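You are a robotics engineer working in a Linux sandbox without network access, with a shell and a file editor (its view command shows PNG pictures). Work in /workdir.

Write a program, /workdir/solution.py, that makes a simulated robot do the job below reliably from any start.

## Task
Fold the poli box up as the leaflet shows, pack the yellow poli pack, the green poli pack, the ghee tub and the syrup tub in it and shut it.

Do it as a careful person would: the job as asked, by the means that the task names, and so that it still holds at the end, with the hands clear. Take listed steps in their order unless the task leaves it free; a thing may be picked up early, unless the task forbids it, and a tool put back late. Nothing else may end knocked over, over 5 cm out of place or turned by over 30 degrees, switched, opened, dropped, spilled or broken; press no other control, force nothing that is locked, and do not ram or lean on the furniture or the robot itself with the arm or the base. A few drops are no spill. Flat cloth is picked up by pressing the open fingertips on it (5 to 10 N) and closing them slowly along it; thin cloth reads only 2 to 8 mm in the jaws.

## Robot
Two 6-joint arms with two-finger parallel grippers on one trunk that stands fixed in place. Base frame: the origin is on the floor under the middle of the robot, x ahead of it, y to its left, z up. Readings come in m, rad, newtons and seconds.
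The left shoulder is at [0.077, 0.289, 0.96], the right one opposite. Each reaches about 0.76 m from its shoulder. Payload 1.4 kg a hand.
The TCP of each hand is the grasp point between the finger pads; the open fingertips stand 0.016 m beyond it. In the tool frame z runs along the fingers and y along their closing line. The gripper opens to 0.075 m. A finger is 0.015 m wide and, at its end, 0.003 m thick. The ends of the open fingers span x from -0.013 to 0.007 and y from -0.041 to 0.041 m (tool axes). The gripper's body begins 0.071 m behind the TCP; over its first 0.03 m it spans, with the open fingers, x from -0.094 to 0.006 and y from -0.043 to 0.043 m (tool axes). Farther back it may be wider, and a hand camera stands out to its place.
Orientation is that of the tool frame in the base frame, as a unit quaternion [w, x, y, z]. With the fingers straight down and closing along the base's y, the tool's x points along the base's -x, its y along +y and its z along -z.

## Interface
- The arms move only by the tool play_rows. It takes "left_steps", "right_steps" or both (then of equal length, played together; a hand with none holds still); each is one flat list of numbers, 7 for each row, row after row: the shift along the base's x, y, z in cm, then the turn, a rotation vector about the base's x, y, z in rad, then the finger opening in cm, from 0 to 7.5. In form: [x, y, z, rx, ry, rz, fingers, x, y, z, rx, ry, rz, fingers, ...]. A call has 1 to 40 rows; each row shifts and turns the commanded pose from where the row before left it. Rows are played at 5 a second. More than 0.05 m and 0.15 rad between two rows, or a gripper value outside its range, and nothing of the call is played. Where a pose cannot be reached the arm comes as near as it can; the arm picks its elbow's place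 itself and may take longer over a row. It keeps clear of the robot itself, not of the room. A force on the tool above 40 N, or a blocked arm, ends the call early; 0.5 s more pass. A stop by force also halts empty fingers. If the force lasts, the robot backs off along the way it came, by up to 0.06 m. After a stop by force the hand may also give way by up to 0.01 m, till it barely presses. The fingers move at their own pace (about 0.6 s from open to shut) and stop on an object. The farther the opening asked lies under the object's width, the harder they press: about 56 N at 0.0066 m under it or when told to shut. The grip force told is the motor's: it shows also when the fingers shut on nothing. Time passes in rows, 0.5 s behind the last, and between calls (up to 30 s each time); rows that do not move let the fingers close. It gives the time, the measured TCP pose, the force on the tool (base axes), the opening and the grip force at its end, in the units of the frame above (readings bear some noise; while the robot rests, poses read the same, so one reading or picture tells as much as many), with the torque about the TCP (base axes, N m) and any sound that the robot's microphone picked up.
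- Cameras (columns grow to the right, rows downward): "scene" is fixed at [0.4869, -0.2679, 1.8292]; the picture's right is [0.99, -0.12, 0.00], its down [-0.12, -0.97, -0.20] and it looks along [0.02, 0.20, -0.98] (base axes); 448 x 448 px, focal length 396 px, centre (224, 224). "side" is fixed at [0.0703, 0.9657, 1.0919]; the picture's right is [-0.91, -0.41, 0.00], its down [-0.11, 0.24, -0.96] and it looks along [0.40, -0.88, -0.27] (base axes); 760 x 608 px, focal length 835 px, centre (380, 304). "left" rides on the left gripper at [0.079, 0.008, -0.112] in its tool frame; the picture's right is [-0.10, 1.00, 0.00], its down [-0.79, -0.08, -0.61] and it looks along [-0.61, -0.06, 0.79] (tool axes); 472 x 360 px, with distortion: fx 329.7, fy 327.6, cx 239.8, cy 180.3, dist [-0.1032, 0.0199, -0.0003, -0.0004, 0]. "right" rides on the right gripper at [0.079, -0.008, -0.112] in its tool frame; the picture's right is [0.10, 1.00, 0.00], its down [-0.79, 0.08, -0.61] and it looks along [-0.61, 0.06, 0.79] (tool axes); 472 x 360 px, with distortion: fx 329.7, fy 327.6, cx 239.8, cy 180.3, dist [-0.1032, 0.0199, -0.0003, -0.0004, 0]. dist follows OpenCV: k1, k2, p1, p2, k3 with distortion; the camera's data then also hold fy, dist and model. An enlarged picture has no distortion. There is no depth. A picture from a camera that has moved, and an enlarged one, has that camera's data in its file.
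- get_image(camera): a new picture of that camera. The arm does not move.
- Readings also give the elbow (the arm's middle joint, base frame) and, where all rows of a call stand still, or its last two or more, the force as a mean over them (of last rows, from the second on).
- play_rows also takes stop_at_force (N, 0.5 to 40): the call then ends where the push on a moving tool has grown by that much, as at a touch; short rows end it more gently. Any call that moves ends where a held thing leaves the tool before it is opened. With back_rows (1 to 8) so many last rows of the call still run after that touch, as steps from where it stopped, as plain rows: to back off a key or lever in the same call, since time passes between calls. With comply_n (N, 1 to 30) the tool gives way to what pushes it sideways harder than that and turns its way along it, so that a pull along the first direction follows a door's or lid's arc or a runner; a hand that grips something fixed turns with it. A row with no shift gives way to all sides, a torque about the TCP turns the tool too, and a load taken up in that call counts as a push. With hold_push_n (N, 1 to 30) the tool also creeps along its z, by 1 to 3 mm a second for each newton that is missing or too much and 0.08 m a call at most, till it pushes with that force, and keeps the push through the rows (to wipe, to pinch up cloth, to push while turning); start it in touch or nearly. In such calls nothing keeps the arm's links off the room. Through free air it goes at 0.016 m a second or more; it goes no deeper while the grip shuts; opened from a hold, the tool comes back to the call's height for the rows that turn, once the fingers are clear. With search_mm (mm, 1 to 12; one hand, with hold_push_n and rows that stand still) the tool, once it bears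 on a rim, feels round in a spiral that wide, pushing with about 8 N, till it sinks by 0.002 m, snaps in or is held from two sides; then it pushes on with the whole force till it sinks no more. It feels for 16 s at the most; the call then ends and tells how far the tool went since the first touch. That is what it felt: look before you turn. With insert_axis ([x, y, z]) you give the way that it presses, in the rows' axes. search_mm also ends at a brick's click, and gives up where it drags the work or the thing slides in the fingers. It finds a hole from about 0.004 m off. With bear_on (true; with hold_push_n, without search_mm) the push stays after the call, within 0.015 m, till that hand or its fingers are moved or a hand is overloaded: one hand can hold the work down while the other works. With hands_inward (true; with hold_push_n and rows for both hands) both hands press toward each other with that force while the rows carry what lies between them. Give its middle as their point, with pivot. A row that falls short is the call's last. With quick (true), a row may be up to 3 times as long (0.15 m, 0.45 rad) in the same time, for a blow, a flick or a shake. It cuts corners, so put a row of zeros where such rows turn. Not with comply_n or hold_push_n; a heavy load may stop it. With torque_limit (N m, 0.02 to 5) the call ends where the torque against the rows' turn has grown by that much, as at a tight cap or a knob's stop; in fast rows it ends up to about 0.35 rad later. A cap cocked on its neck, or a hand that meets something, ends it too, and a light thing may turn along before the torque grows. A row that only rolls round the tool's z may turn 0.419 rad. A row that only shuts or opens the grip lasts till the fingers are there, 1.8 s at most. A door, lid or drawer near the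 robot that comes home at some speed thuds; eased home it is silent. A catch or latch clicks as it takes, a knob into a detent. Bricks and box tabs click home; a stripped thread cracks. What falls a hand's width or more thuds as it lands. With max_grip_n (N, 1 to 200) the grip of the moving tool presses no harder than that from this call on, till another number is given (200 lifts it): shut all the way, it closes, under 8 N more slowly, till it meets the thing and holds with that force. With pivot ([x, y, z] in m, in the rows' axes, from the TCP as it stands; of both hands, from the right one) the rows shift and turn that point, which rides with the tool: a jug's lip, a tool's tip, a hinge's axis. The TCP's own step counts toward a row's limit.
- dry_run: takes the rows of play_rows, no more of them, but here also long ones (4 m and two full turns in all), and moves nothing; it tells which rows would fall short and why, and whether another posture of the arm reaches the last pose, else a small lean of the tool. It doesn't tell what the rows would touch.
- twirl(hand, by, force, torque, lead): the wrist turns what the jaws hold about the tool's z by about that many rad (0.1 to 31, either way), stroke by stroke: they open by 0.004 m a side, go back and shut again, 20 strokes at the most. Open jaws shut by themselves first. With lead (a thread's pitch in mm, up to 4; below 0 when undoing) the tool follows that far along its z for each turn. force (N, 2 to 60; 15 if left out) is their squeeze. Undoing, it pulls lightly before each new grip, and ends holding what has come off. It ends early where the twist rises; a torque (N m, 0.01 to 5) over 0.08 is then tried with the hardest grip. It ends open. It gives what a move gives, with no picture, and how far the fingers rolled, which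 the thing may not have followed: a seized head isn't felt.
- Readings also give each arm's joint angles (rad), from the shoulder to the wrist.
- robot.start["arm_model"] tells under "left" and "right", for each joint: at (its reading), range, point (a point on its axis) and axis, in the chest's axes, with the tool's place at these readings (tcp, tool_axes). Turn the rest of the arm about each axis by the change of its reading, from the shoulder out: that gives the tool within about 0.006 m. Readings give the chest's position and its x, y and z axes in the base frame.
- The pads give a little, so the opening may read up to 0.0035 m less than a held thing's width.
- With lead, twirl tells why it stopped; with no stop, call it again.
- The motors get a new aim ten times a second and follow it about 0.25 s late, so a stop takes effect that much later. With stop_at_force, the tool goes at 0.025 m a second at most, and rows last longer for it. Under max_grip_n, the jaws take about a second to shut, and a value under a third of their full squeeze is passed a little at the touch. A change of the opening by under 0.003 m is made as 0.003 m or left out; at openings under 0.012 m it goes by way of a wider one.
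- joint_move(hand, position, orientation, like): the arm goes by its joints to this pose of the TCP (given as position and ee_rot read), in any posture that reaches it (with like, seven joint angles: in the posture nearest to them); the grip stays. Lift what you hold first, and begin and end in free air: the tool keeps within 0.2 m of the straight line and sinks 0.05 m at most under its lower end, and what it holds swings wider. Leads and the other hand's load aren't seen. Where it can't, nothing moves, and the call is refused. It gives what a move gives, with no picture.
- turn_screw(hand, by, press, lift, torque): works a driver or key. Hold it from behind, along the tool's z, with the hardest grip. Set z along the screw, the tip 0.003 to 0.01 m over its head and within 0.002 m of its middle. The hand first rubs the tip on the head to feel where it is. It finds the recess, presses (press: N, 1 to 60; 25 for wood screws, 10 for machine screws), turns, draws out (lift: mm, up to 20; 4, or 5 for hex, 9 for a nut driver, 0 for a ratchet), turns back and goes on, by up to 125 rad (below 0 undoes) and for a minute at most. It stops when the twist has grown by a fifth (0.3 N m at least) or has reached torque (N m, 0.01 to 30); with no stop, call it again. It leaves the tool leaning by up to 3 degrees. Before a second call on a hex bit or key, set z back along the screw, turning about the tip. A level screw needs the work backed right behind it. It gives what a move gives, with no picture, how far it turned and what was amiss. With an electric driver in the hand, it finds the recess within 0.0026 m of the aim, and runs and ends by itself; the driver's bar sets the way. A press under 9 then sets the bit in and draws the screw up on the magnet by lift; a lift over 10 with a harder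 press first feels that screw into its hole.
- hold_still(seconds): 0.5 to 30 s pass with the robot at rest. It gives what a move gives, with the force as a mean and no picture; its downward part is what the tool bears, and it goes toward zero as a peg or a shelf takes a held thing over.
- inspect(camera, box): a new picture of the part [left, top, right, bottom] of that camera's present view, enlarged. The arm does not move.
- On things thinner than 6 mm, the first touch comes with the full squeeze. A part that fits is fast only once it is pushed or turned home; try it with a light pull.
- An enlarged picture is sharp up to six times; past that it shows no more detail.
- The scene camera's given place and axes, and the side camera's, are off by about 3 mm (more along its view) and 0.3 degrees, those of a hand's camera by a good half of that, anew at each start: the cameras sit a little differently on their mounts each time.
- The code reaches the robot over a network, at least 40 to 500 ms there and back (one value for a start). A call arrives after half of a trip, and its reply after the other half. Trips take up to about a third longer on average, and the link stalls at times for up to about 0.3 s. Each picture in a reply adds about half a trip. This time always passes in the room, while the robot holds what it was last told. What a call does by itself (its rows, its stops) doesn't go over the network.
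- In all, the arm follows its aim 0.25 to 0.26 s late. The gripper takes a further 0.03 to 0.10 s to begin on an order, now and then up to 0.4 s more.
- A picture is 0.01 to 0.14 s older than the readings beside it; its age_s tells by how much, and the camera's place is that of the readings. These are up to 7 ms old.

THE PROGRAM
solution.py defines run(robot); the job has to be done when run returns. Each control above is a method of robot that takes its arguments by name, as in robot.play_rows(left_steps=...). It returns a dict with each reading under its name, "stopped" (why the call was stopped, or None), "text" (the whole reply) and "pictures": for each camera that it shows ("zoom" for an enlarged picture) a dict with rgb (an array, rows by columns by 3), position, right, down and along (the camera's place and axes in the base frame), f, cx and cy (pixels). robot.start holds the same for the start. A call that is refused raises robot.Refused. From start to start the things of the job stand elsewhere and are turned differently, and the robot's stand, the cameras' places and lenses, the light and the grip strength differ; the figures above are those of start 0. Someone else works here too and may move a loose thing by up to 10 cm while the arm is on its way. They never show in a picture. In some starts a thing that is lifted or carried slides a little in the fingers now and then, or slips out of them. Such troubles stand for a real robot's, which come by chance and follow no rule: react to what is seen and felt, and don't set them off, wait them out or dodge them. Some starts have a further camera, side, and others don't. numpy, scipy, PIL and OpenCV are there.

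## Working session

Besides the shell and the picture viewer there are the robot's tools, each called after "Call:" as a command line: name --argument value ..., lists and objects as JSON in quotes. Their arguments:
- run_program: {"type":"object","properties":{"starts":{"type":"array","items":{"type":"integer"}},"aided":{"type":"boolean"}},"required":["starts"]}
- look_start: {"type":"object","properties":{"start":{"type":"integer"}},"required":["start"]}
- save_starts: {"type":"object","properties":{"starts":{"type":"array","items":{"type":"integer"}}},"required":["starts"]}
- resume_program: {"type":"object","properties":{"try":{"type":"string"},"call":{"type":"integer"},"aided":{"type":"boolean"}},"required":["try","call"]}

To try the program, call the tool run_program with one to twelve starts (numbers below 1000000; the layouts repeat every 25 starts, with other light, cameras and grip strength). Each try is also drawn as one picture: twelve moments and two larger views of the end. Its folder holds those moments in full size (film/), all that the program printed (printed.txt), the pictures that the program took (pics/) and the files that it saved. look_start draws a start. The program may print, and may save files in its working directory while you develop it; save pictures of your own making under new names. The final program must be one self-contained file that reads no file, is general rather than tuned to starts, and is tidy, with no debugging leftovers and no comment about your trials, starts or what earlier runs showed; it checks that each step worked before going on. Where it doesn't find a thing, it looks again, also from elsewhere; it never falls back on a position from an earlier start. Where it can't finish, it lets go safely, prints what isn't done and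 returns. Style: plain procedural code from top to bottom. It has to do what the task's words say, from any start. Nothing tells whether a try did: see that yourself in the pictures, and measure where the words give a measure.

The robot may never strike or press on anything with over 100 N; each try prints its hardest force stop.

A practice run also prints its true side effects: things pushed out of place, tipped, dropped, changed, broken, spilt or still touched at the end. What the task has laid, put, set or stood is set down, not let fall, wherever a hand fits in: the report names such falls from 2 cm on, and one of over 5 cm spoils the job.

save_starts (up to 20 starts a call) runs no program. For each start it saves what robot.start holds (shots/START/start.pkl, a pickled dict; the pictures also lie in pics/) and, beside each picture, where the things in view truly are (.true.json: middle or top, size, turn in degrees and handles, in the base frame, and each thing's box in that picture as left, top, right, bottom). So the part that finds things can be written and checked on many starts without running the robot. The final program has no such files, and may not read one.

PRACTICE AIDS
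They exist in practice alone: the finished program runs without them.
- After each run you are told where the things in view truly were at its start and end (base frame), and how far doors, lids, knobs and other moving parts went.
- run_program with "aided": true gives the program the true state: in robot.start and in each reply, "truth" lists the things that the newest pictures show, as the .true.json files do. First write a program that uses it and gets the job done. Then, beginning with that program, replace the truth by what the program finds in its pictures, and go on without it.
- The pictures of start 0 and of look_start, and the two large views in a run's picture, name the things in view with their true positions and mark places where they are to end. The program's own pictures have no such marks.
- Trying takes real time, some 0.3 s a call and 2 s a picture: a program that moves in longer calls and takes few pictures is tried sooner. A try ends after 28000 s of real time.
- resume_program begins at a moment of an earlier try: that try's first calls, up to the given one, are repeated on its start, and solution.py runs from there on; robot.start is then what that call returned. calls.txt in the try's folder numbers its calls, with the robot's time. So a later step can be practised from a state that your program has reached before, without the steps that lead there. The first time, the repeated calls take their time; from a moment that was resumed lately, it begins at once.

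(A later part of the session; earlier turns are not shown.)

```bash
cd /workdir; cat dev/44_track.py; cat dev/45_slide.py
```

```text
# ---------------------------------------------------------------- following the box, the tray and the goods

SWEEPS = {"back wall": (0, 93, 1.2), "lid": (-6, 99, 1.5), "lid flap": (-27, 100, 3), **dict.fromkeys(FRONT, (0, 97, 3))}


def tints(cam, blur=0.8):
    """The logarithms of a picture's red, green and blue, less those of the card; what is hidden has none."""
    rgb = ndimage.gaussian_filter(cam["rgb"].astype(np.float32), (blur, blur, 0))
    rgb[cam["hidden"]] = np.nan
    return np.moveaxis(np.log((rgb + 8) / (np.float32(S["paper"][cam.get("hand", "scene")]) + 8)), -1, 0)


def fluting(cam):
    """How much (0 to 1) each pixel looks like an edge that is cut across the flutes: it is dotted, and changes every way."""
    grey = np.log(cam["rgb"][..., :2].mean(-1, dtype=np.float32) / np.float32(S["paper"][cam.get("hand", "scene")][1]) + 0.12)
    size = max(1.0, 1.3 * MM * cam["f"] / np.linalg.norm(cam["position"] - S["box"][:3]))
    gx, gy = (ndimage.gaussian_filter(grey, 0.6 * size, order) * size for order in ((0, 1), (1, 0)))
    xx, yy, xy = (ndimage.gaussian_filter(g, 1.3 * size) for g in (gx * gx, gy * gy, gx * gy))
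    half = np.hypot((xx - yy) / 2, xy)
    dots = np.sqrt(np.abs((xx + yy) / 2 - half)) - 0.12 * np.sqrt((xx + yy) / 2 + half)
    dots = np.maximum(dots - ndimage.gaussian_filter(dots, 5 * size), 0)
    return dots / (dots + 0.012)


def edge_image(cam, blur):
    """Measures in which the card's edges stand out: its paleness, its hue, which shade does not change, and its fluting."""
    red, _, blue = tints(cam, blur)
    return np.dstack([np.maximum(1.6 * blue - 0.6 * red, -1.5), 2 * np.minimum(blue - red, 0), fluting(cam)])


def probe(image, cam, points):
    """A picture's values at points in the room."""
    uv = project(cam, points).astype(np.float32).reshape(-1, points.shape[-2], 2)
    return cv2.remap(image, uv, None, cv2.INTER_LINEAR, borderValue=[np.nan] * 4).reshape(points.shape[:-1] + image.shape[2:])


def search(score, pose, reach, spin, size):
    """The pose within a reach (m) and a spin (degrees) that scores best, and its score. The thing is so many m across."""
    for step in (0.004, 0.002, 0.001, 0.0005):
        n, m = int(reach / step), int(np.radians(spin) * size / step / 2)
        poses = pose + np.mgrid[-n:n + 1, -n:n + 1, 0:1, -m:m + 1].reshape(4, -1).T * [step, step, 0, 2 * step / size]
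        scores = np.concatenate([score(part) for part in np.array_split(poses, len(poses) // 2000 + 1)])
        pose, reach, spin = poses[scores.argmax()], 1.1 * step, np.degrees(2.2 * step / size) * (spin > 0)
    return pose, scores.max()


def screened(points, eye, solids):
    """Whether solids stand between points and an eye."""
    hidden, rays = np.zeros(len(points), bool), eye - points
    for A, b in solids:
        room, rate = b - points @ A.T, rays @ A.T + 1e-12
        first, last = np.where(rate < 0, room / rate, 0.005).max(1), np.where(rate > 0, room / rate, 1).min(1)
        hidden |= np.maximum(first, 0.005) < last
    return hidden


def box_edges():
    """Points on the panels' outlines and their normals, and the numbers of their panels and of those beyond (-1: none)."""
    edges = []
    for own, (name, (parent, _, _, outline)) in enumerate(PANELS.items()):
        points, normals = along_outline(outline, 4)
        beyond = np.full(len(points), -1)
        for k, (neighbour, (its_parent, _, _, its_outline)) in enumerate(PANELS.items()):
            if neighbour == parent or its_parent == name:
                beyond[within(its_outline, points + normals)] = k
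        edges.append((np.c_[points, 0 * beyond + CARD / 2], np.c_[normals, 0 * beyond], 0 * beyond + own, beyond))
    return [np.concatenate(column) for column in zip(*edges)]


def edge_frames(angles):
    """The edge points in the box frame, the ways out of their panels, and the normals of their inner faces and of those beyond."""
    (points, normals, own, beyond), (R, t) = S["edges"], map(np.array, zip(*panel_frames(angles).values()))
    return (R[own] @ points[..., None])[..., 0] + t[own], (R[own] @ normals[..., None])[..., 0], R[own, :, 2], R[beyond, :, 2]


def wall_closed(angles):
    return sum(angles[name] for name in FRONT) > 245


def edge_probes(angles, cam, width):
    """Which edge points show, the way across them in the picture, for each two pale points and a dark one, and which are fluted.

    A cut edge that faces the camera is a dark line. A face is paler than the room beyond it, and than a face that looks up less.
    """
    points, out, face, next_face = edge_frames(angles)
    view = to_box(cam["position"]) - points
    view /= np.linalg.norm(view, axis=1)[:, None]
    across = cross(cross(face, out), view)
    across *= (np.sign((across * out).sum(1)) / np.linalg.norm(across, axis=1))[:, None]
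    cut, facing_eye = S["edges"][3] < 0, (face * view).sum(1)
    up = np.sign(facing_eye) * face[:, 2] > 0.3
    ridge = ~cut & (facing_eye < 0) & ((face * next_face).sum(1) < 0.85) & (up | ((next_face * view).sum(1) > 0))
    dark = cut & ((out * view).sum(1) > 0.45)
    pale = ~dark & (np.abs(facing_eye) > 0.2) & (cut | ridge) & (up | (points[:, 2] > 60))
    points = points + (face * np.sign(facing_eye)[:, None] + out * ridge[:, None]) * (pale * CARD / 2)[:, None]
    buried = np.isin(S["edges"][2], [list(PANELS).index(name) for name in EARS[:2]]) & wall_closed(angles)
    frames, shown = panel_frames(angles), np.flatnonzero((dark | pale) & ~buried)
    solids = [SHELF, *S["room"].values(), *others(None), *(slab(name, frames) for name in PANELS)]
    shown = shown[~screened(to_world(points[shown]), cam["position"], solids)]
    offsets = np.where(dark[shown, None], [-1.5 - width, 1.5 + width, 0], [-width, -width, width])
    fluted = dark & (np.abs(S["edges"][1][:, 0]) > 0.8) & ((out * view).sum(1) > 0.7)
    return shown, across[shown], points[shown] + offsets.T[..., None] * across[shown], fluted[shown]


def contrast(image, cam, probes, fluted):
    """How clearly (0 to 1) edges show at probes; less than 0 where there is none, and 0 where they are hidden."""
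    values = probe(image, cam, probes)
    one, two, dark = np.moveaxis(values + np.roll(values, 1, -2), -3, 0) / 2  # neighbours even out the flutes
    step = np.maximum((one + two) / 2 - dark, 0)[..., :2].sum(-1) / 1.5
    step /= step + 0.15
    return np.nan_to_num(np.where(fluted, 0.3 * step + 1.3 * dark[..., 2] - 0.45, step - 0.25))


def agreement(image, cam, angles, width):
    """How well the box's edges agree with a picture, point by point; edges that fall together count once."""
    _, _, probes, fluted = edge_probes(angles, cam, width)
    middles = to_world(probes.mean(0))
    seen = project(cam, middles) * np.linalg.norm(cam["position"] - S["box"][:3]) / cam["f"] / MM
    return contrast(image, cam, to_world(probes), fluted) / np.exp(-squares(seen, seen) / 9).sum(1)


def fit_box(cam, image, doubts):
    """Adjust the box's pose and the angles that are in doubt till its edges fall on those in a picture."""
    names, prior = list(doubts), np.diag(np.array([50, 50, 20, *doubts.values()]) ** -2.0)
    total = np.zeros(len(prior))
    for width in (5, 4, 3, 2):
        shown, across, probes, fluted = edge_probes(S["angles"], cam, 1.2)
        offsets = np.arange(-width, width + 0.1, 0.4)
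        scores = contrast(image, cam, to_world(probes + offsets[:, None, None, None] * across), fluted)
        peak, points = scores.argmax(0), edge_frames(S["angles"])[0][shown]
        found = (scores.max(0) > 0.12) & (peak > 0) & (peak < len(offsets) - 1)
        shifts = [EX, EY, np.cross(EZ, points) * np.radians(1)]
        shifts += [edge_frames({**S["angles"], name: S["angles"][name] + 1})[0][shown] - points for name in names]
        J, step = np.stack([(shift * across).sum(1) for shift in shifts], 1), np.zeros(len(prior))
        for _ in range(5):
            weight = 0.3 * found / (1 + ((offsets[peak] - J @ step) / (width / 3)) ** 2)
            step = np.linalg.solve(J.T @ (J * weight[:, None]) + prior, J.T @ (weight * offsets[peak]) - prior @ total)
        total += step
        S["box"] = np.r_[to_world([*step[:2], 0]), S["box"][3] + np.radians(step[2])]
        for name, change in zip(names, step[3:]):
            S["angles"][name] = min(S["angles"][name] + change, S["utmost"].get(name, 180.0))
    scores = agreement(image, cam, S["angles"], 1.2)
    return (scores > 0.06).sum() / max(80, (scores != 0).sum())


def borne_by(names):
    """These panels and all that hang on them."""
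    names = list(names)
    for name, panel in PANELS.items():
        if panel[0] in names and name not in names:
            names.append(name)
    return names


def track_box(cam, expected, reach, spin):
    """Find the box near where it was, and the angles of the panels that were to change. Tells what share of its edges shows."""
    sharp, soft = edge_image(cam, 0.7), edge_image(cam, 1.3)
    before, loose = dict(S["angles"]), borne_by(expected)

    def fit(angles):
        return 1.35 * agreement(soft, cam, angles, 2.0).sum()

    def find_pose(reach, spin, skip):
        shown, _, probes, fluted = edge_probes(S["angles"], cam, 2.5)
        kept = np.flatnonzero(~np.isin(np.array(list(PANELS))[S["edges"][2][shown]], skip))
        kept = kept[np.arange(len(kept)) % max(4, len(kept) // 40) < 4]

        def score(poses):
            return contrast(soft, cam, placed(probes[:, kept].reshape(-1, 3), poses).reshape(len(poses), 3, -1, 3), fluted[kept]).sum(1)

        if len(kept) > 20:
            S["box"] = search(score, S["box"], reach, spin, 0.35)[0]

    def choices(name):
        low, high, step = SWEEPS.get(name, (-78 * (name in EARS), 112, 3))
        angles = np.arange(low, min(high, S["utmost"].get(name, high)), step)
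        return [{}] + [{name: a} for a in angles if name in expected or abs(a - S["angles"][name]) < 14]

    def settle(states):
        S["angles"] = max(({**S["angles"], **state} for state in states), key=lambda angles: fit(angles) - sum(
            abs(a - S["angles"][name]) / (30 if name in expected else 5) for name, a in angles.items()))

    S["angles"].update(expected)
    find_pose(reach, spin, loose)
    settle({k: before[k] + (v - before[k]) * s for k, v in expected.items()} for s in np.linspace(1, 0, 25))
    if "lid" in expected:
        settle({**a, **b} for a in choices("back wall")[::5] for b in choices("lid")[::4])
    if "lid flap" in expected:
        walls = [a for a in choices("back wall") if abs(a.get("back wall", 0) - S["angles"]["back wall"]) < 14]
        settle({**a, **b} for a in walls for b in choices("lid flap"))
    raised = [name for name in PANELS if name in expected or abs(before[name]) > 10]
    for names in (raised, expected):
        for name in names:
            settle(choices(name))
    find_pose(0.008, 2, [])
    locked = dict.fromkeys([*FRONT, *EARS[:2]], 90.0) if wall_closed(S["angles"]) else {}
    S["angles"].update(locked)
    return fit_box(cam, sharp, {name: 10 if name in expected else 3 for name in raised if name not in locked})


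def hue_of(name, cam):
    """How much (0 to 1) each pixel has the colour of the tray or of one of the goods."""
    r, g, b = tints(cam)
    hue = {"tray": (g - r - 0.05) / 0.3, "yellow poli pack": (np.minimum(r, g) - b - 0.45) / 0.5,
           "green poli pack": (g - np.maximum(r, b) - 0.05) / 0.35, "ghee tub": (r + b - 2 * g + 0.1 + np.minimum(r - g, 0)) / 0.7,
           "syrup tub": (b - g - np.maximum(r - g, 0) - 0.05) / 0.4}[name]
    return np.clip(hue, 0, 1), b


def locate(name, cam, pose, reach, spin):
    """The pose of the tray or of one of the goods, and how well (0 to 1) it shows there."""
    hue, blue = hue_of(name, cam)
    half = TRAY if name == "tray" else GOODS[name][0]
    if half is TUB:
        normals = np.array([turn(EZ, a)[:2, 0] for a in range(0, 360, 12)])
        points = normals * half[0]
    else:
        corners = np.array([(1, 1), (-1, 1), (-1, -1), (1, -1)]) * (half[:2] - LABEL * (half is PACK))
        points, normals = along_outline(corners, half[0] / 7)
    beyond = (normals @ in_frame(pose, cam["position"])[:2] < 0) | (half is PACK)

    def gains(poses, width):
        rings = np.vstack([np.c_[points + normals * off, np.where(beyond, 2 * half[2], 3)] for off in (-width, width)])
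        world = placed(rings, poses).reshape(len(poses), 2, -1, 3)
        inner, outer = np.moveaxis(probe(hue, cam, world), 1, 0)
        if half is PACK:  # a white label in a coloured border
            return np.clip(-np.diff(probe(blue, cam, world), axis=1)[:, 0] / 1.2, -0.2, 1) * (0.15 + 0.85 * outer)
        return inner - outer

    def score(poses):
        return sum(np.nan_to_num(gains(poses, width), nan=0.1).sum(1) for width in widths)

    widths = (2.2, 4, 7) if half is TRAY else (2.2,)
    pose = search(score, pose, reach, spin * (half is not TUB), 2 * half[0] * MM)[0]
    gain = gains(pose[None], widths[-1])
    return pose, np.nansum(gain) / max(np.isfinite(gain).sum(), 0.6 * len(points))


def surroundings(name, margin, expected={}):
    """Points that enclose a thing, with a margin (m)."""
    if name == "box":
        points = to_world(swept([{}, expected]))
    else:
        points = footprint(place_of(name), TRAY if name == "tray" else GOODS[name][0])
    return np.vstack([points + (x, y, 0) for x in (-margin, margin) for y in (-margin, margin)])


def place_of(name):
    return S["goods"][name] if name in GOODS else S[name]


def views(name, expected):
    """Pictures to look for a thing in, each with the reach and spin of the search: first close, then wide, then from the hands."""
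    yield corrected(scene_picture(surroundings(name, 0.02, expected))), 0.028, 10
    yield corrected(scene_picture(surroundings(name, 0.13, expected))), 0.14, 90 if name in GOODS else 36
    for hand in HANDS:
        for pose in viewpoints(hand, place_of(name), (0.27, 0.4), 2, 0.3):
            travel(hand, pose, 130)
            cam = corrected(hand_picture(hand))
            park(hand)
            yield cam, 0.12, 90 if name in GOODS else 36
    yield corrected(scene_picture(surroundings(name, 0.25, expected))), 0.2 + 0.1 * (name in GOODS), 180 if name == "box" else 90


def measure(name, cam, reach, spin, expected={}):
    """Take note of where a picture shows a thing. Tells whether it does."""
    start, angles = place_of(name), dict(S["angles"])
    if name == "box":
        quality = track_box(cam, expected, reach, spin) - 0.3
        pose, S["box"] = S["box"], start
    else:
        pose, quality = locate(name, cam, start, reach, spin)
        quality -= 0.43 * (name == "tray")
    if quality < 0.27:
        S["angles"] = angles
    elif name in GOODS:
        S["goods"][name] = pose
    else:
        shift(name, pose)
    return quality >= 0.27


def look_at(name, expected={}):
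    """Measure anew where a thing is; of the box, also how the panels stand that were expected to change."""
    start, before = place_of(name), dict(S["angles"])
< truncated lines 288-306 >
...   """With a hand over it, see that nobody has moved the box or the tray."""
    cam = corrected(scene_picture(surroundings(name, 0.02)))
    if name == "box":
        scores = agreement(edge_image(cam, 1.3), cam, S["angles"], 2.5)
        gone = (scores < 0).sum() > 30 + (scores > 0).sum()
    else:
        near = locate(name, cam, S[name], 0.008, 2)[1]
        gone = near < 0.7 and locate(name, cam, S[name], 0.11, 20)[1] > max(0.4, near + 0.2)
    S["alarms"] = (S["alarms"] + 1) * gone
    if S["alarms"] == 1:
        raise Setback("the " + name + " has been moved")


# ---------------------------------------------------------------- sliding the box and the tray

GRID = np.array([0.02, 0.02, 0, np.radians(10)])
WAY = np.array([1, 1, 0, 0.15])  # what a shift and a turn count toward the length of a way


def shape_of(name):
    if name == "box":
        return outline_points(S["angles"], step=30)
    rim = along_outline(footprint(np.zeros(4), TRAY)[:, :2] / MM, 15)[0]
    return np.c_[rim, np.full(len(rim), 40)]


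def carried(pose, start, end):
    """Where a pose that keeps its place on a thing is when the thing has been moved."""
    M = rot(EZ * (end[3] - start[3]))
    return end[:3] + M @ (pose[0] - start[:3]), M @ pose[1], pose[2], (pose[3].reshape(2, 3) @ M.T).ravel()


def carried_solids(solids, start, end):
    M = rot(EZ * (end[3] - start[3]))
    return [(A @ M.T, b + A @ (M.T @ end[:3] - start[:3]), *rest) for A, b, *rest in solids]


def shift(name, pose):
    """Take note that the box or the tray has moved, with what lies on it."""
    for k in [k for k in S["goods"] if carrier(k) == name]:
        S["goods"][k] = np.r_[to_world(in_frame(S[name], S["goods"][k][:3]), pose), S["goods"][k][3] + pose[3] - S[name][3]]
    S[name] = pose


def standing_sides():
    return [name for name in SIDES if S["angles"][name] > 70 and S["angles"]["back wall"] + S["angles"]["lid"] < 120]


def ways(name, floor=None, spare=10):
    """The poses to which the box or the tray can be slid, the lengths of the ways, and a function that gives a way."""
    turns = 18 if name == "tray" or standing_sides() else 0
    index = np.mgrid[-25:26, -30:31, 0:1, -turns:turns + 1][:, :, :, 0]
    poses, points, floor = S[name] + np.moveaxis(index, 0, -1) * GRID, shape_of(name), floor_room(name) if floor is None else floor
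    reach = np.min([np.linalg.norm((poses[:, :, 0, :3] - foot)[..., :2], axis=-1) for foot, _ in S["feet"].values()], 0)
    near = (S["top"][cells(poses[:, :, 0])] > 60) & (reach < max(0.62 if name == "box" else 0.7, reach[25, 30] + 0.02))
    near[25, 30] = True
    room = np.full(poses.shape[:3], -np.inf)
    for k in range(room.shape[2]):
        room[near, k] = elbow_room(name, poses[near, k], points, floor)
    free = room > min(room[25, 30, turns] - 2, 8)
    number = np.pad(np.where(free, np.cumsum(free).reshape(free.shape) - 1, -1), 1, constant_values=-1)
    poses, room, links = poses[free], room[free], []
    for step in np.mgrid[-1:2, -1:2, -1:2].reshape(3, -1).T[:13]:
        a, b = number.ravel(), np.roll(number, step, (0, 1, 2)).ravel()
        a, b = a[(a >= 0) & (b >= 0)], b[(a >= 0) & (b >= 0)]
        links.append((np.linalg.norm((poses[a] - poses[b]) * WAY, axis=1) * (1 + 40 / np.maximum(room[[a, b]].min(0), 2) ** 1.5), a, b))
    length, a, b = (np.concatenate(column) for column in zip(*links))
    grips, banned = handles(name), np.zeros(len(poses), bool)

    def spanned():
        open_ = ~banned[a] & ~banned[b]
        return dijkstra(sparse.csr_matrix((length[open_], (a[open_], b[open_])), (len(poses),) * 2), False, number[26, 31, turns + 1], True)

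    def route(pose):
        """The way to a pose, along all of which a hand can take the thing, or None."""
        for _ in range(6):
            lengths, before = spanned()
            chain = [np.linalg.norm((poses - pose) * WAY, axis=1).argmin()]
            if np.isinf(lengths[chain[0]]):
                break
            while before[chain[-1]] >= 0:
                chain.append(before[chain[-1]])
            path, done = poses[chain[::-1]], 0
            while done < len(path) - 1 and (count := next_leg(grips, path[done:], 4)[1]) > 1:
                done += count - 1
            if done == len(path) - 1:
                return path
            near = np.linalg.norm((poses - path[done + 1]) * WAY, axis=1)
            banned[near < np.linalg.norm((poses - path[max(0, done - 1)]) * WAY, axis=1).clip(0, 0.05)] = True
        return None

    lengths = spanned()[0]
    kept = np.isfinite(lengths) & ((room > spare) | (lengths == 0))
    return poses[kept], lengths[kept], route


def along(option, start, poses, fixed, riding):
    """An option's clearance when the thing that it works on, and the obstacles that ride with it, are at each of many poses."""
    hand, gaps = option[1], np.full(len(poses), -np.inf)
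    p, R, opening, load = (a[0] for a in stacked([option[2]]))
    spins = Rotation.from_rotvec((poses[:, 3:] - start[3]) * EZ).as_matrix()
    p, R = (p - start[:3]) @ spins.swapaxes(1, 2) + poses[:, None, :3], spins[:, None] @ R
    fit = np.flatnonzero(inverse(hand, p, R)[1].min(1) > 0.03)
    for part in np.array_split(fit, len(fit) // 300 + 1) if len(fit) else []:
        loads = (load.reshape(-1, 3) @ spins[part].swapaxes(1, 2)).reshape(len(part), -1, 6)
        clear, middles = assess(hand, p[part], R[part], opening + 0 * loads[..., 0], loads, fixed)
        middles = (middles[:, ::2] - poses[part, None, None, :3]) @ spins[part, None] + start[:3]
        gaps[part] = np.min([clear] + [distance(middles, solid).min(1) / MM for solid in riding], 0)
    return gaps


def rough_merits(options, start, poses, fixed, riding, enough=20):
    """For each of many poses of a thing, the merit of the best option for one hand."""
    merits = np.full(len(poses), -np.inf)
    for option in sorted(options, key=lambda option: option[0]):
        open_ = np.flatnonzero(merits < 0.7 * enough - option[0])
        if len(open_):
            gaps = along(option, start, poses[open_], fixed, riding)
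            merits[open_] = np.maximum(merits[open_], np.where(gaps > 0, np.minimum(gaps, enough) - option[0], -np.inf))
    return merits


def on_thing(thing, point, axes, opening):
    """The pose with the fingertips at a point, given in the frame of a thing."""
    M = rot(EZ * thing[3])
    return thing[:3] + M @ (point - axes[:, 2] * TIP) * MM, M @ axes, float(opening), NO_LOAD


def handles(name):
    """Options to slide a thing, the fixed obstacles and those that ride with it. Its details tell how hard a hand presses."""
    grips = []
    if name == "tray":
        riding = [solid(pose, GOODS[k][0]) for k, pose in S["goods"].items() if carrier(k) == "tray"]
        rim = [(x * 128, y, 90) for x in (-1, 1) for y in (-70, 0, 70)] + [(x, y * 98, 0) for y in (-1, 1) for x in (-100, -45, 45, 100)]
        for x, y, yaw in rim:
            for flip in (0, 180):
                for tilt, sway in ((-42, 0), (-28, 0), (-14, 0), (0, 0), (20, 0), (0, -12), (0, 12), (-20, -12), (-20, 12)):
                    axes = turn(EZ, yaw + flip) @ turn(EX, sway) @ turn(EY, tilt) @ DOWN
                    grip = on_thing(S["tray"], np.array([x, y, 4 + abs(tilt) / 10]), axes, 28)
                    grips.append((abs(tilt) / 6 + abs(sway) / 2, loaded(grip, -EZ * 3), 0))
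        fixed = panels()
    else:
        for side in standing_sides():
            for y in (-55, -20, 20, 55):
                for flip in (-1, 1):
                    grips += [(abs(lean) / 5 + abs(y) / 30, tool((PANELS[side][1][0], y, 28), turn(EX, lean) @ facing(EX, flip), 30), 0)
                              for lean in (-35, -18, 0, 18, 35)]
        closed = S["angles"]["back wall"] + S["angles"]["lid"] > 150
        for x, y in [] if grips else [(x, y) for x in (-45, 0, 45) for y in (-40, 5, 50)]:
            for yaw in range(0, 360, 30):
                for tilt in (-36, -18, 0, 18):
                    grip = tool((x, y, CARD + 1 + 45 * closed + abs(tilt) / 12), turn(EZ, yaw) @ turn(EY, tilt) @ DOWN, 70)
                    grips.append((abs(tilt) / 6 + np.hypot(x, y) / 30, grip, 10))
        fixed, riding = [tray_solid()], [] if closed else sweeping([{}], SIDES)
    options = [(cost, hand, [raised(grip, 85), grip], press) for cost, grip, press in grips for hand in HANDS]
    return sorted(options, key=lambda option: option[0]), S[name], fixed, riding


def next_leg(grips, path, least):
    """The best option to take a thing along a path, and for how many of its poses that will do."""
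    options, start, fixed, riding = grips
    best = (-np.inf, None, 0)
    moved = [(*option[:2], [carried(pose, start, path[0]) for pose in option[2]], option[3]) for option in options]
    riding = carried_solids(riding, start, path[0])
    for merit, option, _ in rank(moved, fixed + riding, least):
        if 12 * len(path) + min(merit, 15 - option[0]) > best[0]:
            gaps = along(option, path[0], path, fixed, riding)
            count = np.argmin(np.r_[gaps, 0] > least)
            best = max(best, (12 * count + gaps[:count].min(initial=15) - option[0], option, count), key=lambda entry: entry[0])
    return best[1:]


def drag(name, option, path):
    """Pinch a thing or press on it, and take it along a path."""
    _, hand, (above, grip), press = option
    travel(hand, above, 90, name)
    move(hand, grip, step=8)
    held = grip if press else shut(grip)
    poses = [carried(held, path[0], pose) for pose in path]
    if press:
        push = unit((path[-1] - path[0])[:3]) * (0.35 * press + 0.4 * sum(carrier(k) == "box" for k in S["goods"]))
        way = [loaded(held, -EZ * press), *[loaded(pose, push - EZ * press) for pose in poses], loaded(poses[-1], -EZ * press), poses[-1]]
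    else:
        play({hand: [(*held[:3], grip[3])] * 4})
        if not 0.8 < gap(hand) < 7:
            raise Setback("the pinch missed")
        way = poses
    try:
        move(hand, *way, step=12)
    finally:
        p, R = S["aim"][hand][:2]
        shift(name, path[np.argmin([np.linalg.norm(pose[0] - p) + 0.1 * np.linalg.norm(pose[1] - R) for pose in poses])])
    end = (*poses[-1][:2], grip[2], NO_LOAD)
    play({hand: [end] * 4})
    move(hand, raised(end, 85), step=12)


def slide(name, path):
    """Take the box or the tray along a path, with as few grips as will do; where it ends far off the path, a new one is sought."""
    for _ in range(8):
        if path is not None and np.linalg.norm((S[name] - path[0]) * WAY) > 0.025:
            path = ways(name)[2](path[-1])
        if path is None:
            raise Setback("there is no way to slide the " + name)
        if len(path) < 2:
            return
        path = np.vstack([S[name], path[1:]])
        option, count = next_leg(handles(name), path, 0)
        if count < 2:
            raise Setback("no hand can take the " + name + " farther")
        try:
            drag(name, option, path[:count])
        except Setback:
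            blame(option)
            raise
        park(option[1])
        look_at(name)
        path = path[count - 1:]
        if len(path) < 2:
            return


def best_station(job, least, enough):
    """The merit of the best place for a job, if it has more than the least, and the way there."""
    start, (boxes, lengths, route) = S["box"], ways("box")
    works, obstacles, holds, hold_obstacles, *shapes = job + (None, [])[len(job) - 2:]
    kept = (np.round((boxes - start)[:, [0, 1, 3]] / GRID[[0, 1, 3]]).sum(1) % 2 == 0) | (len(boxes) < 1500)
    reach = np.array([np.linalg.norm((boxes[:, :3] - foot)[:, :2], axis=1) for foot, _ in S["feet"].values()])
    kept &= (reach.max(0) < 0.68 if holds else True) & (reach.min(0) < 0.56)
    if shapes:
        kept[kept] = elbow_room("box", boxes[kept], swept(shapes)[::2], None, shapes) > 10
    boxes, costs, tried = boxes[kept], 18 * lengths[kept], []
    stretch = np.maximum(reach.max(0)[kept] - 0.54, 0) * bool(holds)
    hopes = 50 + rough_merits(works, start, boxes, [tray_solid()], obstacles) - costs - 100 * stretch
    while len(boxes) and len(tried) < 70:
        k, best = hopes.argmax(), max([least] + [entry[0] for entry in tried])
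        if hopes[k] <= best + 2 or len(tried) > 8 and best > enough:
            break
        S["box"] = boxes[k]
        moved = [(*option[:2], [carried(pose, start, boxes[k]) for pose in option[2]], None) for option in works]
        merit = plan(moved, carried_solids(obstacles, start, boxes[k]), holds, carried_solids(hold_obstacles, start, boxes[k]), *shapes)[0]
        S["box"] = start
        tried.append((merit - costs[k], k))
        off = np.linalg.norm((boxes - boxes[k]) * WAY, axis=1)
        hopes = np.where(off < 0.03, -np.inf, hopes - np.clip(hopes[k] - tried[-1][0], -10, 35) * 0.7 * np.exp(-(off / 0.09) ** 2))
    for merit, k in sorted(tried, reverse=True)[:6]:
        if merit > least and (path := route(boxes[k])) is not None:
            return merit, path
    return -np.inf, None


def stow_tray():
    """Slide the tray out of the way, to where a hand can still take it. Tells whether it has moved."""
    trays, lengths, route = ways("tray")
    outlines = placed(shape_of("tray")[::3], trays)[..., :2]
    gains = np.minimum(np.linalg.norm(outlines - [0.42, 0.08], axis=-1).min(1), 0.3) - 0.12 * lengths
    better = np.argsort(-gains)[:600]
    better = better[gains[better] > gains[lengths.argmin()] + 0.02]
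    options, start, fixed, riding = handles("tray")
    better = better[rough_merits(options, start, trays[better], fixed, riding) > 8]
    path = best_route(trays[better], gains[better], route)
    if path is not None:
        slide("tray", path)
    return path is not None


def best_route(poses, merits, route):
    """The way to the best of these poses that has one, or None."""
    return next((path for k in spread(poses, merits, 6) if (path := route(poses[k])) is not None), None)


def spread(poses, merits, count):
    """Indices of the best poses that lie well apart."""
    merits, chosen = merits.copy(), []
    while len(chosen) < count and np.isfinite(merits).any():
        chosen.append(merits.argmax())
        merits[np.linalg.norm((poses - poses[chosen[-1]]) * WAY, axis=1) < 0.035] = -np.inf
    return np.array(chosen, int)


def ready(job, good=50):
    """Bring the box to a place where a job can be done, and give the options for the two hands."""
    for _ in range(4):
        here = job()
        merit, work, hold = plan(*here)
        if merit > good:
            break
        better, path = best_station(here, merit + 2, good)
        if max(better, merit) < good - 12 and stow_tray():
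            merit, work, hold = plan(*here)
            better, path = best_station(here, merit + 2, good)
        if path is None:
            break
        slide("box", path)
        good, work = min(good, better - 8), None
    if not work:
        raise Setback("there is no room for it")
    return work, hold
```

```bash
cd /workdir; sed -n 284,308p dev/44_track.py; cat dev/60_pack.py; cat dev/65_shut.py
```

```text
def look_at(name, expected={}):
    """Measure anew where a thing is; of the box, also how the panels stand that were expected to change."""
    start, before = place_of(name), dict(S["angles"])
    for cam, reach, spin in views(name, expected):
        if measure(name, cam, reach, spin, expected):
            if reach > 0.1 or np.linalg.norm((place_of(name) - start) * WAY) > 0.024:
                found, S["angles"] = S["angles"], before
                if not measure(name, *next(views(name, expected)), expected):
                    S["angles"] = found
            return
    raise Trouble("the " + name + " is not to be seen")


def recover(reason):
    """After a setback, get the hands clear and see whether the tray has moved."""
    print("setback:", reason)
    let_go()
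    look_at("tray")


def make_sure(name):
    """With a hand over it, see that nobody has moved the box or the tray."""
    cam = corrected(scene_picture(surroundings(name, 0.02)))
    if name == "box":


# ---------------------------------------------------------------- packing

GRIP_HEIGHT = 10.0  # of the fingertips above the bottom of what they hold
TILTS = (-25, -14, 0, 14, 28)


def pick_options(name, hands=HANDS):
    half, options = GOODS[name][0], []
    for tilt in TILTS:
        for yaw, sway in [(y, s) for y in (0, 180) for s in (-9, 0, 9)] if half is PACK else [(y, 0) for y in range(0, 360, 30)]:
            axes = turn(EZ, yaw) @ turn(EX, sway) @ turn(EY, tilt) @ DOWN
            grip = on_thing(S["goods"][name], EZ * GRIP_HEIGHT, axes, 2 * half[1] + (8 if carrier(name) == "box" else 20))
            options += [(abs(tilt) / 4 + abs(sway), hand, [raised(grip, 95), grip], tilt) for hand in hands]
    return options


def goal(name, quarter):
    """Where a thing is to lie, with the rows in the box turned by so many right angles. The front stays free for the flap."""
    return np.r_[to_world(turn(EZ, 90 * quarter) @ [*GOODS[name][1], CARD] + EY * 9), S["box"][3] + quarter * np.pi / 2]


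def place_options(name, quarters, hands=HANDS, tilts=TILTS):
    half, options = GOODS[name][0], []
    for tilt in tilts:
        for quarter in quarters:
            for yaw in (0, 180) if half is PACK else (90, 270):
                axes = turn(EZ, yaw) @ turn(EY, max(tilt, -18)) @ DOWN
                grip = on_thing(goal(name, quarter), EZ * GRIP_HEIGHT, axes, 2 * half[1] + 7)
                options += [(0, hand, [raised(grip, 95), grip], (tilt, quarter)) for hand in hands]
    return options


def others(name):
    return [solid(pose, GOODS[k][0]) for k, pose in S["goods"].items() if k != name]


def pack_plan(name):
    """The merit of the best way to take a thing and lay it in the box, and the two options."""
    picks = rank(pick_options(name), panels() + others(name) * (carrier(name) != "box"), enough=10)
    places = rank(place_options(name, S["quarters"]), panels(), enough=4)
    pairs = [(a[0] + b[0], a[1], b[1]) for a in picks for b in places if a[1][1] == b[1][1] and a[1][3] == b[1][3][0]]
    return max(pairs, key=lambda pair: pair[0], default=(-np.inf, None, None))


def bring_together(names):
    """Slide the box and the tray to where one hand can take the things of these names from the one to the other."""
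    def picking(trays, hand):
        merits = np.array([rough_merits(pick_options(k, [hand]), S["tray"], trays, [], others(k), 10) if carrier(k) == "tray"
                           else np.zeros(len(trays)) for k in names])
        return merits[0] + np.maximum(merits[1:], -12).sum(0) / 2

    boxes, box_ways, box_route = ways("box")
    boxes, box_ways = np.vstack([S["box"], boxes[::3]]), np.r_[0, box_ways[::3] + 0.15]
    trays, tray_ways, _ = ways("tray", np.full(PLAN[3:], 900.0), -np.inf)
    some = (np.arange(len(trays)) % 3 == 0) | (tray_ways < 0.1)
    index = tuple(np.round((trays - S["tray"])[:, [0, 1, 3]] / GRID[[0, 1, 3]]).astype(int).T + 30)
    low, c, s = shape_of("box"), np.cos(trays[:, 3]), np.sin(trays[:, 3])
    found = [(-np.inf, None, None)]
    for hand in HANDS:
        placing = np.max([np.min([rough_merits(place_options(k, [quarter], [hand], (-14, 0)), S["box"], boxes, [], panels(), 4)
                                  for k in names], 0) for quarter in S["quarters"]], 0) * 2 - 15 * box_ways
        for pose in S["fruitless"][hand]:
            placing -= 12 * np.exp(-(np.linalg.norm((boxes - pose) * WAY, axis=1) / 0.1) ** 2)
        taking = np.full(len(trays), -np.inf)
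        taking[some] = picking(trays[some], hand) - 15 * tray_ways[some]
        for k in spread(boxes, placing, 250):
            if placing[k] + taking.max() + 5 > found[0][0] - 4:
                x, y, _ = np.moveaxis(to_world(low[low[:, 2] < 45], boxes[k])[:, None] - trays[:, :3], -1, 0) / MM
                gaps = np.maximum(np.abs(x * c + y * s) - TRAY[0], np.abs(y * c - x * s) - TRAY[1]).min(0)
                free = np.zeros((61, 61, 61), bool)
                free[index], free[29:32, 29:32, 29:32] = gaps > 12, True
                labels = ndimage.label(free, np.ones((3, 3, 3)))[0]
                total = placing[k] + taking + np.minimum(gaps, 40) / 8 - 40 * (labels[index] != labels[30, 30, 30])
                found = sorted(found + [(total.max(), boxes[k], hand)], key=lambda entry: -entry[0])[:8]
    for merit, pose, hand in found:
        if np.isfinite(merit) and (path := box_route(pose)) is not None:
            break
    else:
        raise Setback("no hand can reach both the box and the " + names[0])
    slide("box", path)
    trays, lengths, route = ways("tray")
    start, best, merits = S["tray"], (pack_plan(names[0])[0], [S["tray"]]), picking(trays, hand) - 15 * lengths
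    for k in spread(trays, merits, 25):
        shift("tray", trays[k])
        merit = pack_plan(names[0])[0]
        shift("tray", start)
        if merit > best[0] + 2 and (path := route(trays[k])) is not None:
            best = merit, path
        if best[0] > 2:
            break
    if best[0] == -np.inf:
        S["fruitless"][hand].append(S["box"])
    slide("tray", best[1])


def pack_one(name, pick, place):
    hand, start = pick[1], S["goods"][name]

    def held():
        return abs(gap(hand) - 2 * GOODS[name][0][1]) < 6

    def lay(above, grip):
        travel(hand, shut(above), 100, carrying=True)
        move(hand, shut(grip), step=6, carrying=True)
        play({hand: [grip] * 3}, max_grip_n=200)

    travel(hand, pick[2][0])
    if not measure(name, corrected(hand_picture(hand)), 0.016, 8):
        raise Setback("the " + name + " is not where it was")
    if GOODS[name][0] is PACK:  # the hand sees only one end of it, which tells little about its place lengthwise
        along = np.r_[rot(EZ * start[3])[:, 0], 0]
        S["goods"][name] = S["goods"][name] - along * ((S["goods"][name] - start) @ along)
    above, grip = (carried(pose, start, S["goods"][name]) for pose in pick[2])
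    move(hand, above, grip, step=8)
    play({hand: [shut(grip)] * 7}, max_grip_n=12)
    if held():
        move(hand, shut(above), step=10, carrying=True)
    if not held():
        raise Setback("the " + name + " is not in the hand")
    try:
        lay(*place[2])
    except Setback:
        if held():
            lay(above, grip)
        else:
            S["goods"][name] = np.r_[S["aim"][hand][0][:2], S["goods"][name][2:]]
        raise
    S["goods"][name], S["quarters"] = goal(name, place[3][1]), [place[3][1]]
    move(hand, place[2][0], step=8)
    park(hand)


def in_place(name):
    """Whether a thing lies near its place in the box, and out of the way of the wings and the flap."""
    x, y, _ = to_box(footprint(S["goods"][name], GOODS[name][0])).T
    off = S["goods"][name] - goal(name, S["quarters"][0])
    near = np.linalg.norm(off[:2]) < 0.016 and (GOODS[name][0] is TUB or abs(np.sin(off[3])) < 0.2)
    return near and np.abs(x).max() < 80 and y.min() > -78


def pack(name):
    for _ in range(6):
        pick = place = None
        try:
            look_at("tray")
            look_at(name)
            if pack_plan(name)[0] < 0:
                bring_together([name] + [k for k in GOODS if k != name and carrier(k) != "box"])
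                look_at(name)
            _, pick, place = pack_plan(name)
            if pick:
                pack_one(name, pick, place)
        except Setback as reason:
            blame(pick, place)
            recover(reason)
        look_at("box")
        look_at(name)
        if in_place(name):
            return
    if carrier(name) != "box":
        raise Trouble("the " + name + " is not packed")


def pack_goods():
    for name in GOODS:
        pack(name)
    for name in GOODS:  # a later one may have pushed it aside
        look_at(name)
        if not in_place(name):
            pack(name)


# ---------------------------------------------------------------- shutting

def shut_stroke(flip, lean, side):
    """The open fingers straddle the lid's end: the rear one draws the lid down, the front one tucks the flap in."""
    rest = S["angles"]["back wall"] + S["angles"]["lid"]

    def pose(total, length, pitch, down, tuck=0.0, opening=75, off=0.0):
        point, normal = on_lid(0, length, lid_state(total))
        axes = turn(EX, pitch) @ turn(EY, side) @ facing(EY, flip)
        tip = point - normal * (off + 1.5)
        held, front = tool(tip, axes, opening, (0, flip * (opening + 3) / 2, TIP), normal * down), tip - opening * flip * axes[:, 1]
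        return (*held[:3], held[3] + exerting(held, front, tuck * unit(on_lid(0, 0, lid_state(total))[0] - front))[3])

    draw, low = [], np.clip(rest, 161, 166)
    for total in np.linspace(rest, max(rest, low - 4), 8):
        pitch = np.interp(total, (60, 157), (lean, -3))
        overhang = np.radians(max(0.0, pitch + 90 - total))
        draw.append(pose(total, np.interp(total, (110, 157), (183 - 30 * np.cos(overhang), 150)), pitch, 0.5, off=30 * np.sin(overhang)))
    spare = on_panel("lid flap", (0, 367.5, 0))[1] - to_box(draw[0][0] + draw[0][1][:, 2] * TIP * MM)[1] + 37.5
    # the lid's angle, the rear tip's place on it, the tool's pitch to it, the pushes on lid and flap, the opening
    steps = [(low - 2, 146, 16, 1, 0, 75), (low, 134, 12, 1, 0, 75), (low, 136, 15, 1, 1, 64), (low, 131, 19, 1, 3, 64),
             (low, 125, 21, 1.5, 6, 64), (low, 119, 21, 2, 8, 64), (low, 113, 20, 2.5, 10, 64), (166, 113, 20, 2.5, 10, 64),
             (172, 113, 20, 2.5, 9, 64), (172, 116, 19, 2, 3, 75), (172, 122, 16, 2, 0, 75), (173, 124, 5, 3, 0, 75),
             (176, 124, 0, 7, 0, 75), (180, 124, -4, 9, 0, 75)]
    tuck = [pose(total, length, pitch + total - 180, *more) for total, length, pitch, *more in steps]
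    return [displaced(draw[0], box_axes()[:, 1] * spare / 2 * MM)] + draw, tuck


def backing_options():
    options = []
    for x in (-12, 0, 12):
        for lean in (0, 8, 16):
            for side in (-25, 0, 25):
                for roll in (-30, 0, 30, 150, 180, 210):
                    axes = turn(EX, -lean) @ turn(EY, side) @ turn(EZ, roll) @ DOWN
                    pose = tool((x, 103, 38), axes, 0, force=-EY * 10)
                    cost = max(0, lean - 8) + abs(side) / 8 + abs(x) / 6 + (roll % 180 > 0)
                    options += [(cost, hand, [pose], (0, 1, 3)) for hand in HANDS]
    return options


def shut_job():
    works = []
    for flip in (-1, 1):
        for lean in (-12, 0, 15):
            for side in (-20, -10, 0, 10, 20):
                draw, tuck = strokes = shut_stroke(flip, lean, side)
                keys = [draw[0], draw[3], draw[5], tuck[1], tuck[6], tuck[8], tuck[-1]]
                works += [(max(lean, 0) / 3 + abs(side) / 2, hand, keys, strokes) for hand in HANDS]
    rest = S["angles"]["back wall"] + S["angles"]["lid"]
    return works, [], backing_options, [], *[lid_state(a) for a in np.linspace(rest, 180, 5)]


def righting(hand, pose):
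    """The added load that would bring a hand to the height over the lid and to the pitch of a pose."""
    (p, R), J = true_pose(hand), jacobian(hand, joints(hand))
    ways = np.array([[*box_axes() @ turn(EX, -15) @ EZ, 0, 0, 0], [0, 0, 0, *box_axes()[:, 0]]])
    give = J.T / STIFFNESS @ J + np.diag([4e-4] * 3 + [0.01] * 3)
    return ways.T @ np.linalg.solve(ways @ give @ ways.T, ways @ np.r_[pose[0] - p, rotvec(pose[1] @ R.T)])


def tuck_flap(hand, tuck, backing, last_try):
    """Go through the tuck step by step, and each time make up for what the hand is off. Tells whether the lid has gone down."""
    more = NO_LOAD
    for k, pose in enumerate(tuck):
        path = line(S["aim"][hand], (*pose[:3], pose[3] + more), 5, 3)
        held = line(S["aim"][other(hand)], loaded(backing, -pose[3][:3] * [1, 1, 0]), rows=len(path))
        play({hand: path, other(hand): held}, max_grip_n=200)
        ahead = (true_pose(hand)[0] - pose[0] - true_pose(other(hand))[0] + backing[0]) @ box_axes()[:, 1]
        if k < 8 and not last_try and not -0.016 < ahead < 0.03:
            return False
        more = more + 0.7 * righting(hand, pose) if k < 8 else more * 0.6
        more /= max(1, np.linalg.norm(more[:3]) / 8, np.linalg.norm(more[3:]) / 1.2)
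    return (true_pose(hand)[0] - tuck[-1][0])[2] < 0.01


def shut_lid(hand, strokes, hold):
    draw, tuck = strokes
    backing, rest = (*hold[2][0][:3], NO_LOAD), dict(S["angles"])
    behind = displaced(backing, box_axes()[:, 1] * 0.02)
    travel(hand, draw[0], 200, "box")
    move(hand, *draw[1:], step=10)
    S["angles"].update(lid_state(160))
    travel(other(hand), behind, 110)
    S["angles"] = rest
    move(other(hand), backing, step=5)
    S["utmost"].clear()
    for tries in range(4):
        if tuck_flap(hand, tuck, backing, tries == 3):
            break
        move(other(hand), backing)
        shift = box_axes()[:, 1] * ((true_pose(other(hand))[0] - backing[0]) @ box_axes()[:, 1])
        backing, *tuck = (displaced(pose, shift) for pose in (backing, *tuck))
    move(hand, (*tuck[-1][:3], NO_LOAD), raised(tuck[-1], 110), step=6)
    move(other(hand), backing, behind, step=5)


def flush_job():
    """One fingertip presses the lid down till the other one comes to rest on the front wall."""
    works = []
    for flip in (-1, 1):
        for lean in (-35, -18, 0, 18, 35):
            axes = turn(EY, lean) @ facing(EY, flip)
            poses = [tool((0, -78, z + abs(lean) / 12), axes, 28, force=-EZ * force) for z, force in ((100, 0), (52, 2), (51, 14))]
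            works += [(abs(lean) / 3, hand, poses, poses) for hand in HANDS]
    return works, []


def shut_box():
    for _ in range(6):
        ajar = 180 - S["angles"]["back wall"] - S["angles"]["lid"]
        if ajar < 3:
            return
        attempt(*((flush_job, press_down) if ajar < 8 else (shut_job, shut_lid)), {"back wall": 88.0, "lid": 93.0, "lid flap": 87.0}, 44)
    raise Trouble("the lid does not stay shut")


def tray_home():
    """Put the tray back where it stood. If there is no way, slide the box off the lane; failing that, go part of the way."""
    for margin in range(25, 146, 20):
        home = S["home"] + [0, 0, 0, 2 * np.pi * round((S["tray"] - S["home"])[3] / (2 * np.pi))]
        if np.linalg.norm((S["tray"] - home) * WAY) < (0.018 if margin < 100 else 0.035):
            return
        try:
            trays, _, route = ways("tray")
            off = np.linalg.norm((trays - home) * WAY, axis=1)
            if off.min() < 0.025 and (path := route(home)) is not None:
                slide("tray", path)
                continue
            boxes, lengths, box_route = ways("box")
            lane = distances(fill([footprint(S["tray"] + (home - S["tray"]) * s, TRAY) for s in np.linspace(0, 1, 9)]))
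            path = best_route(boxes, np.minimum(lane[cells(placed(shape_of("box"), boxes))].min(1), margin) - 30 * lengths, box_route)
            slide(*(("box", path) if path is not None and len(path) > 1 else ("tray", best_route(trays, -off, route))))
        except Setback as reason:
            recover(reason)
            look_at("box")
    if np.linalg.norm((S["tray"] - home) * WAY) > 0.04:
        raise Trouble("the tray is not back in its place")
```

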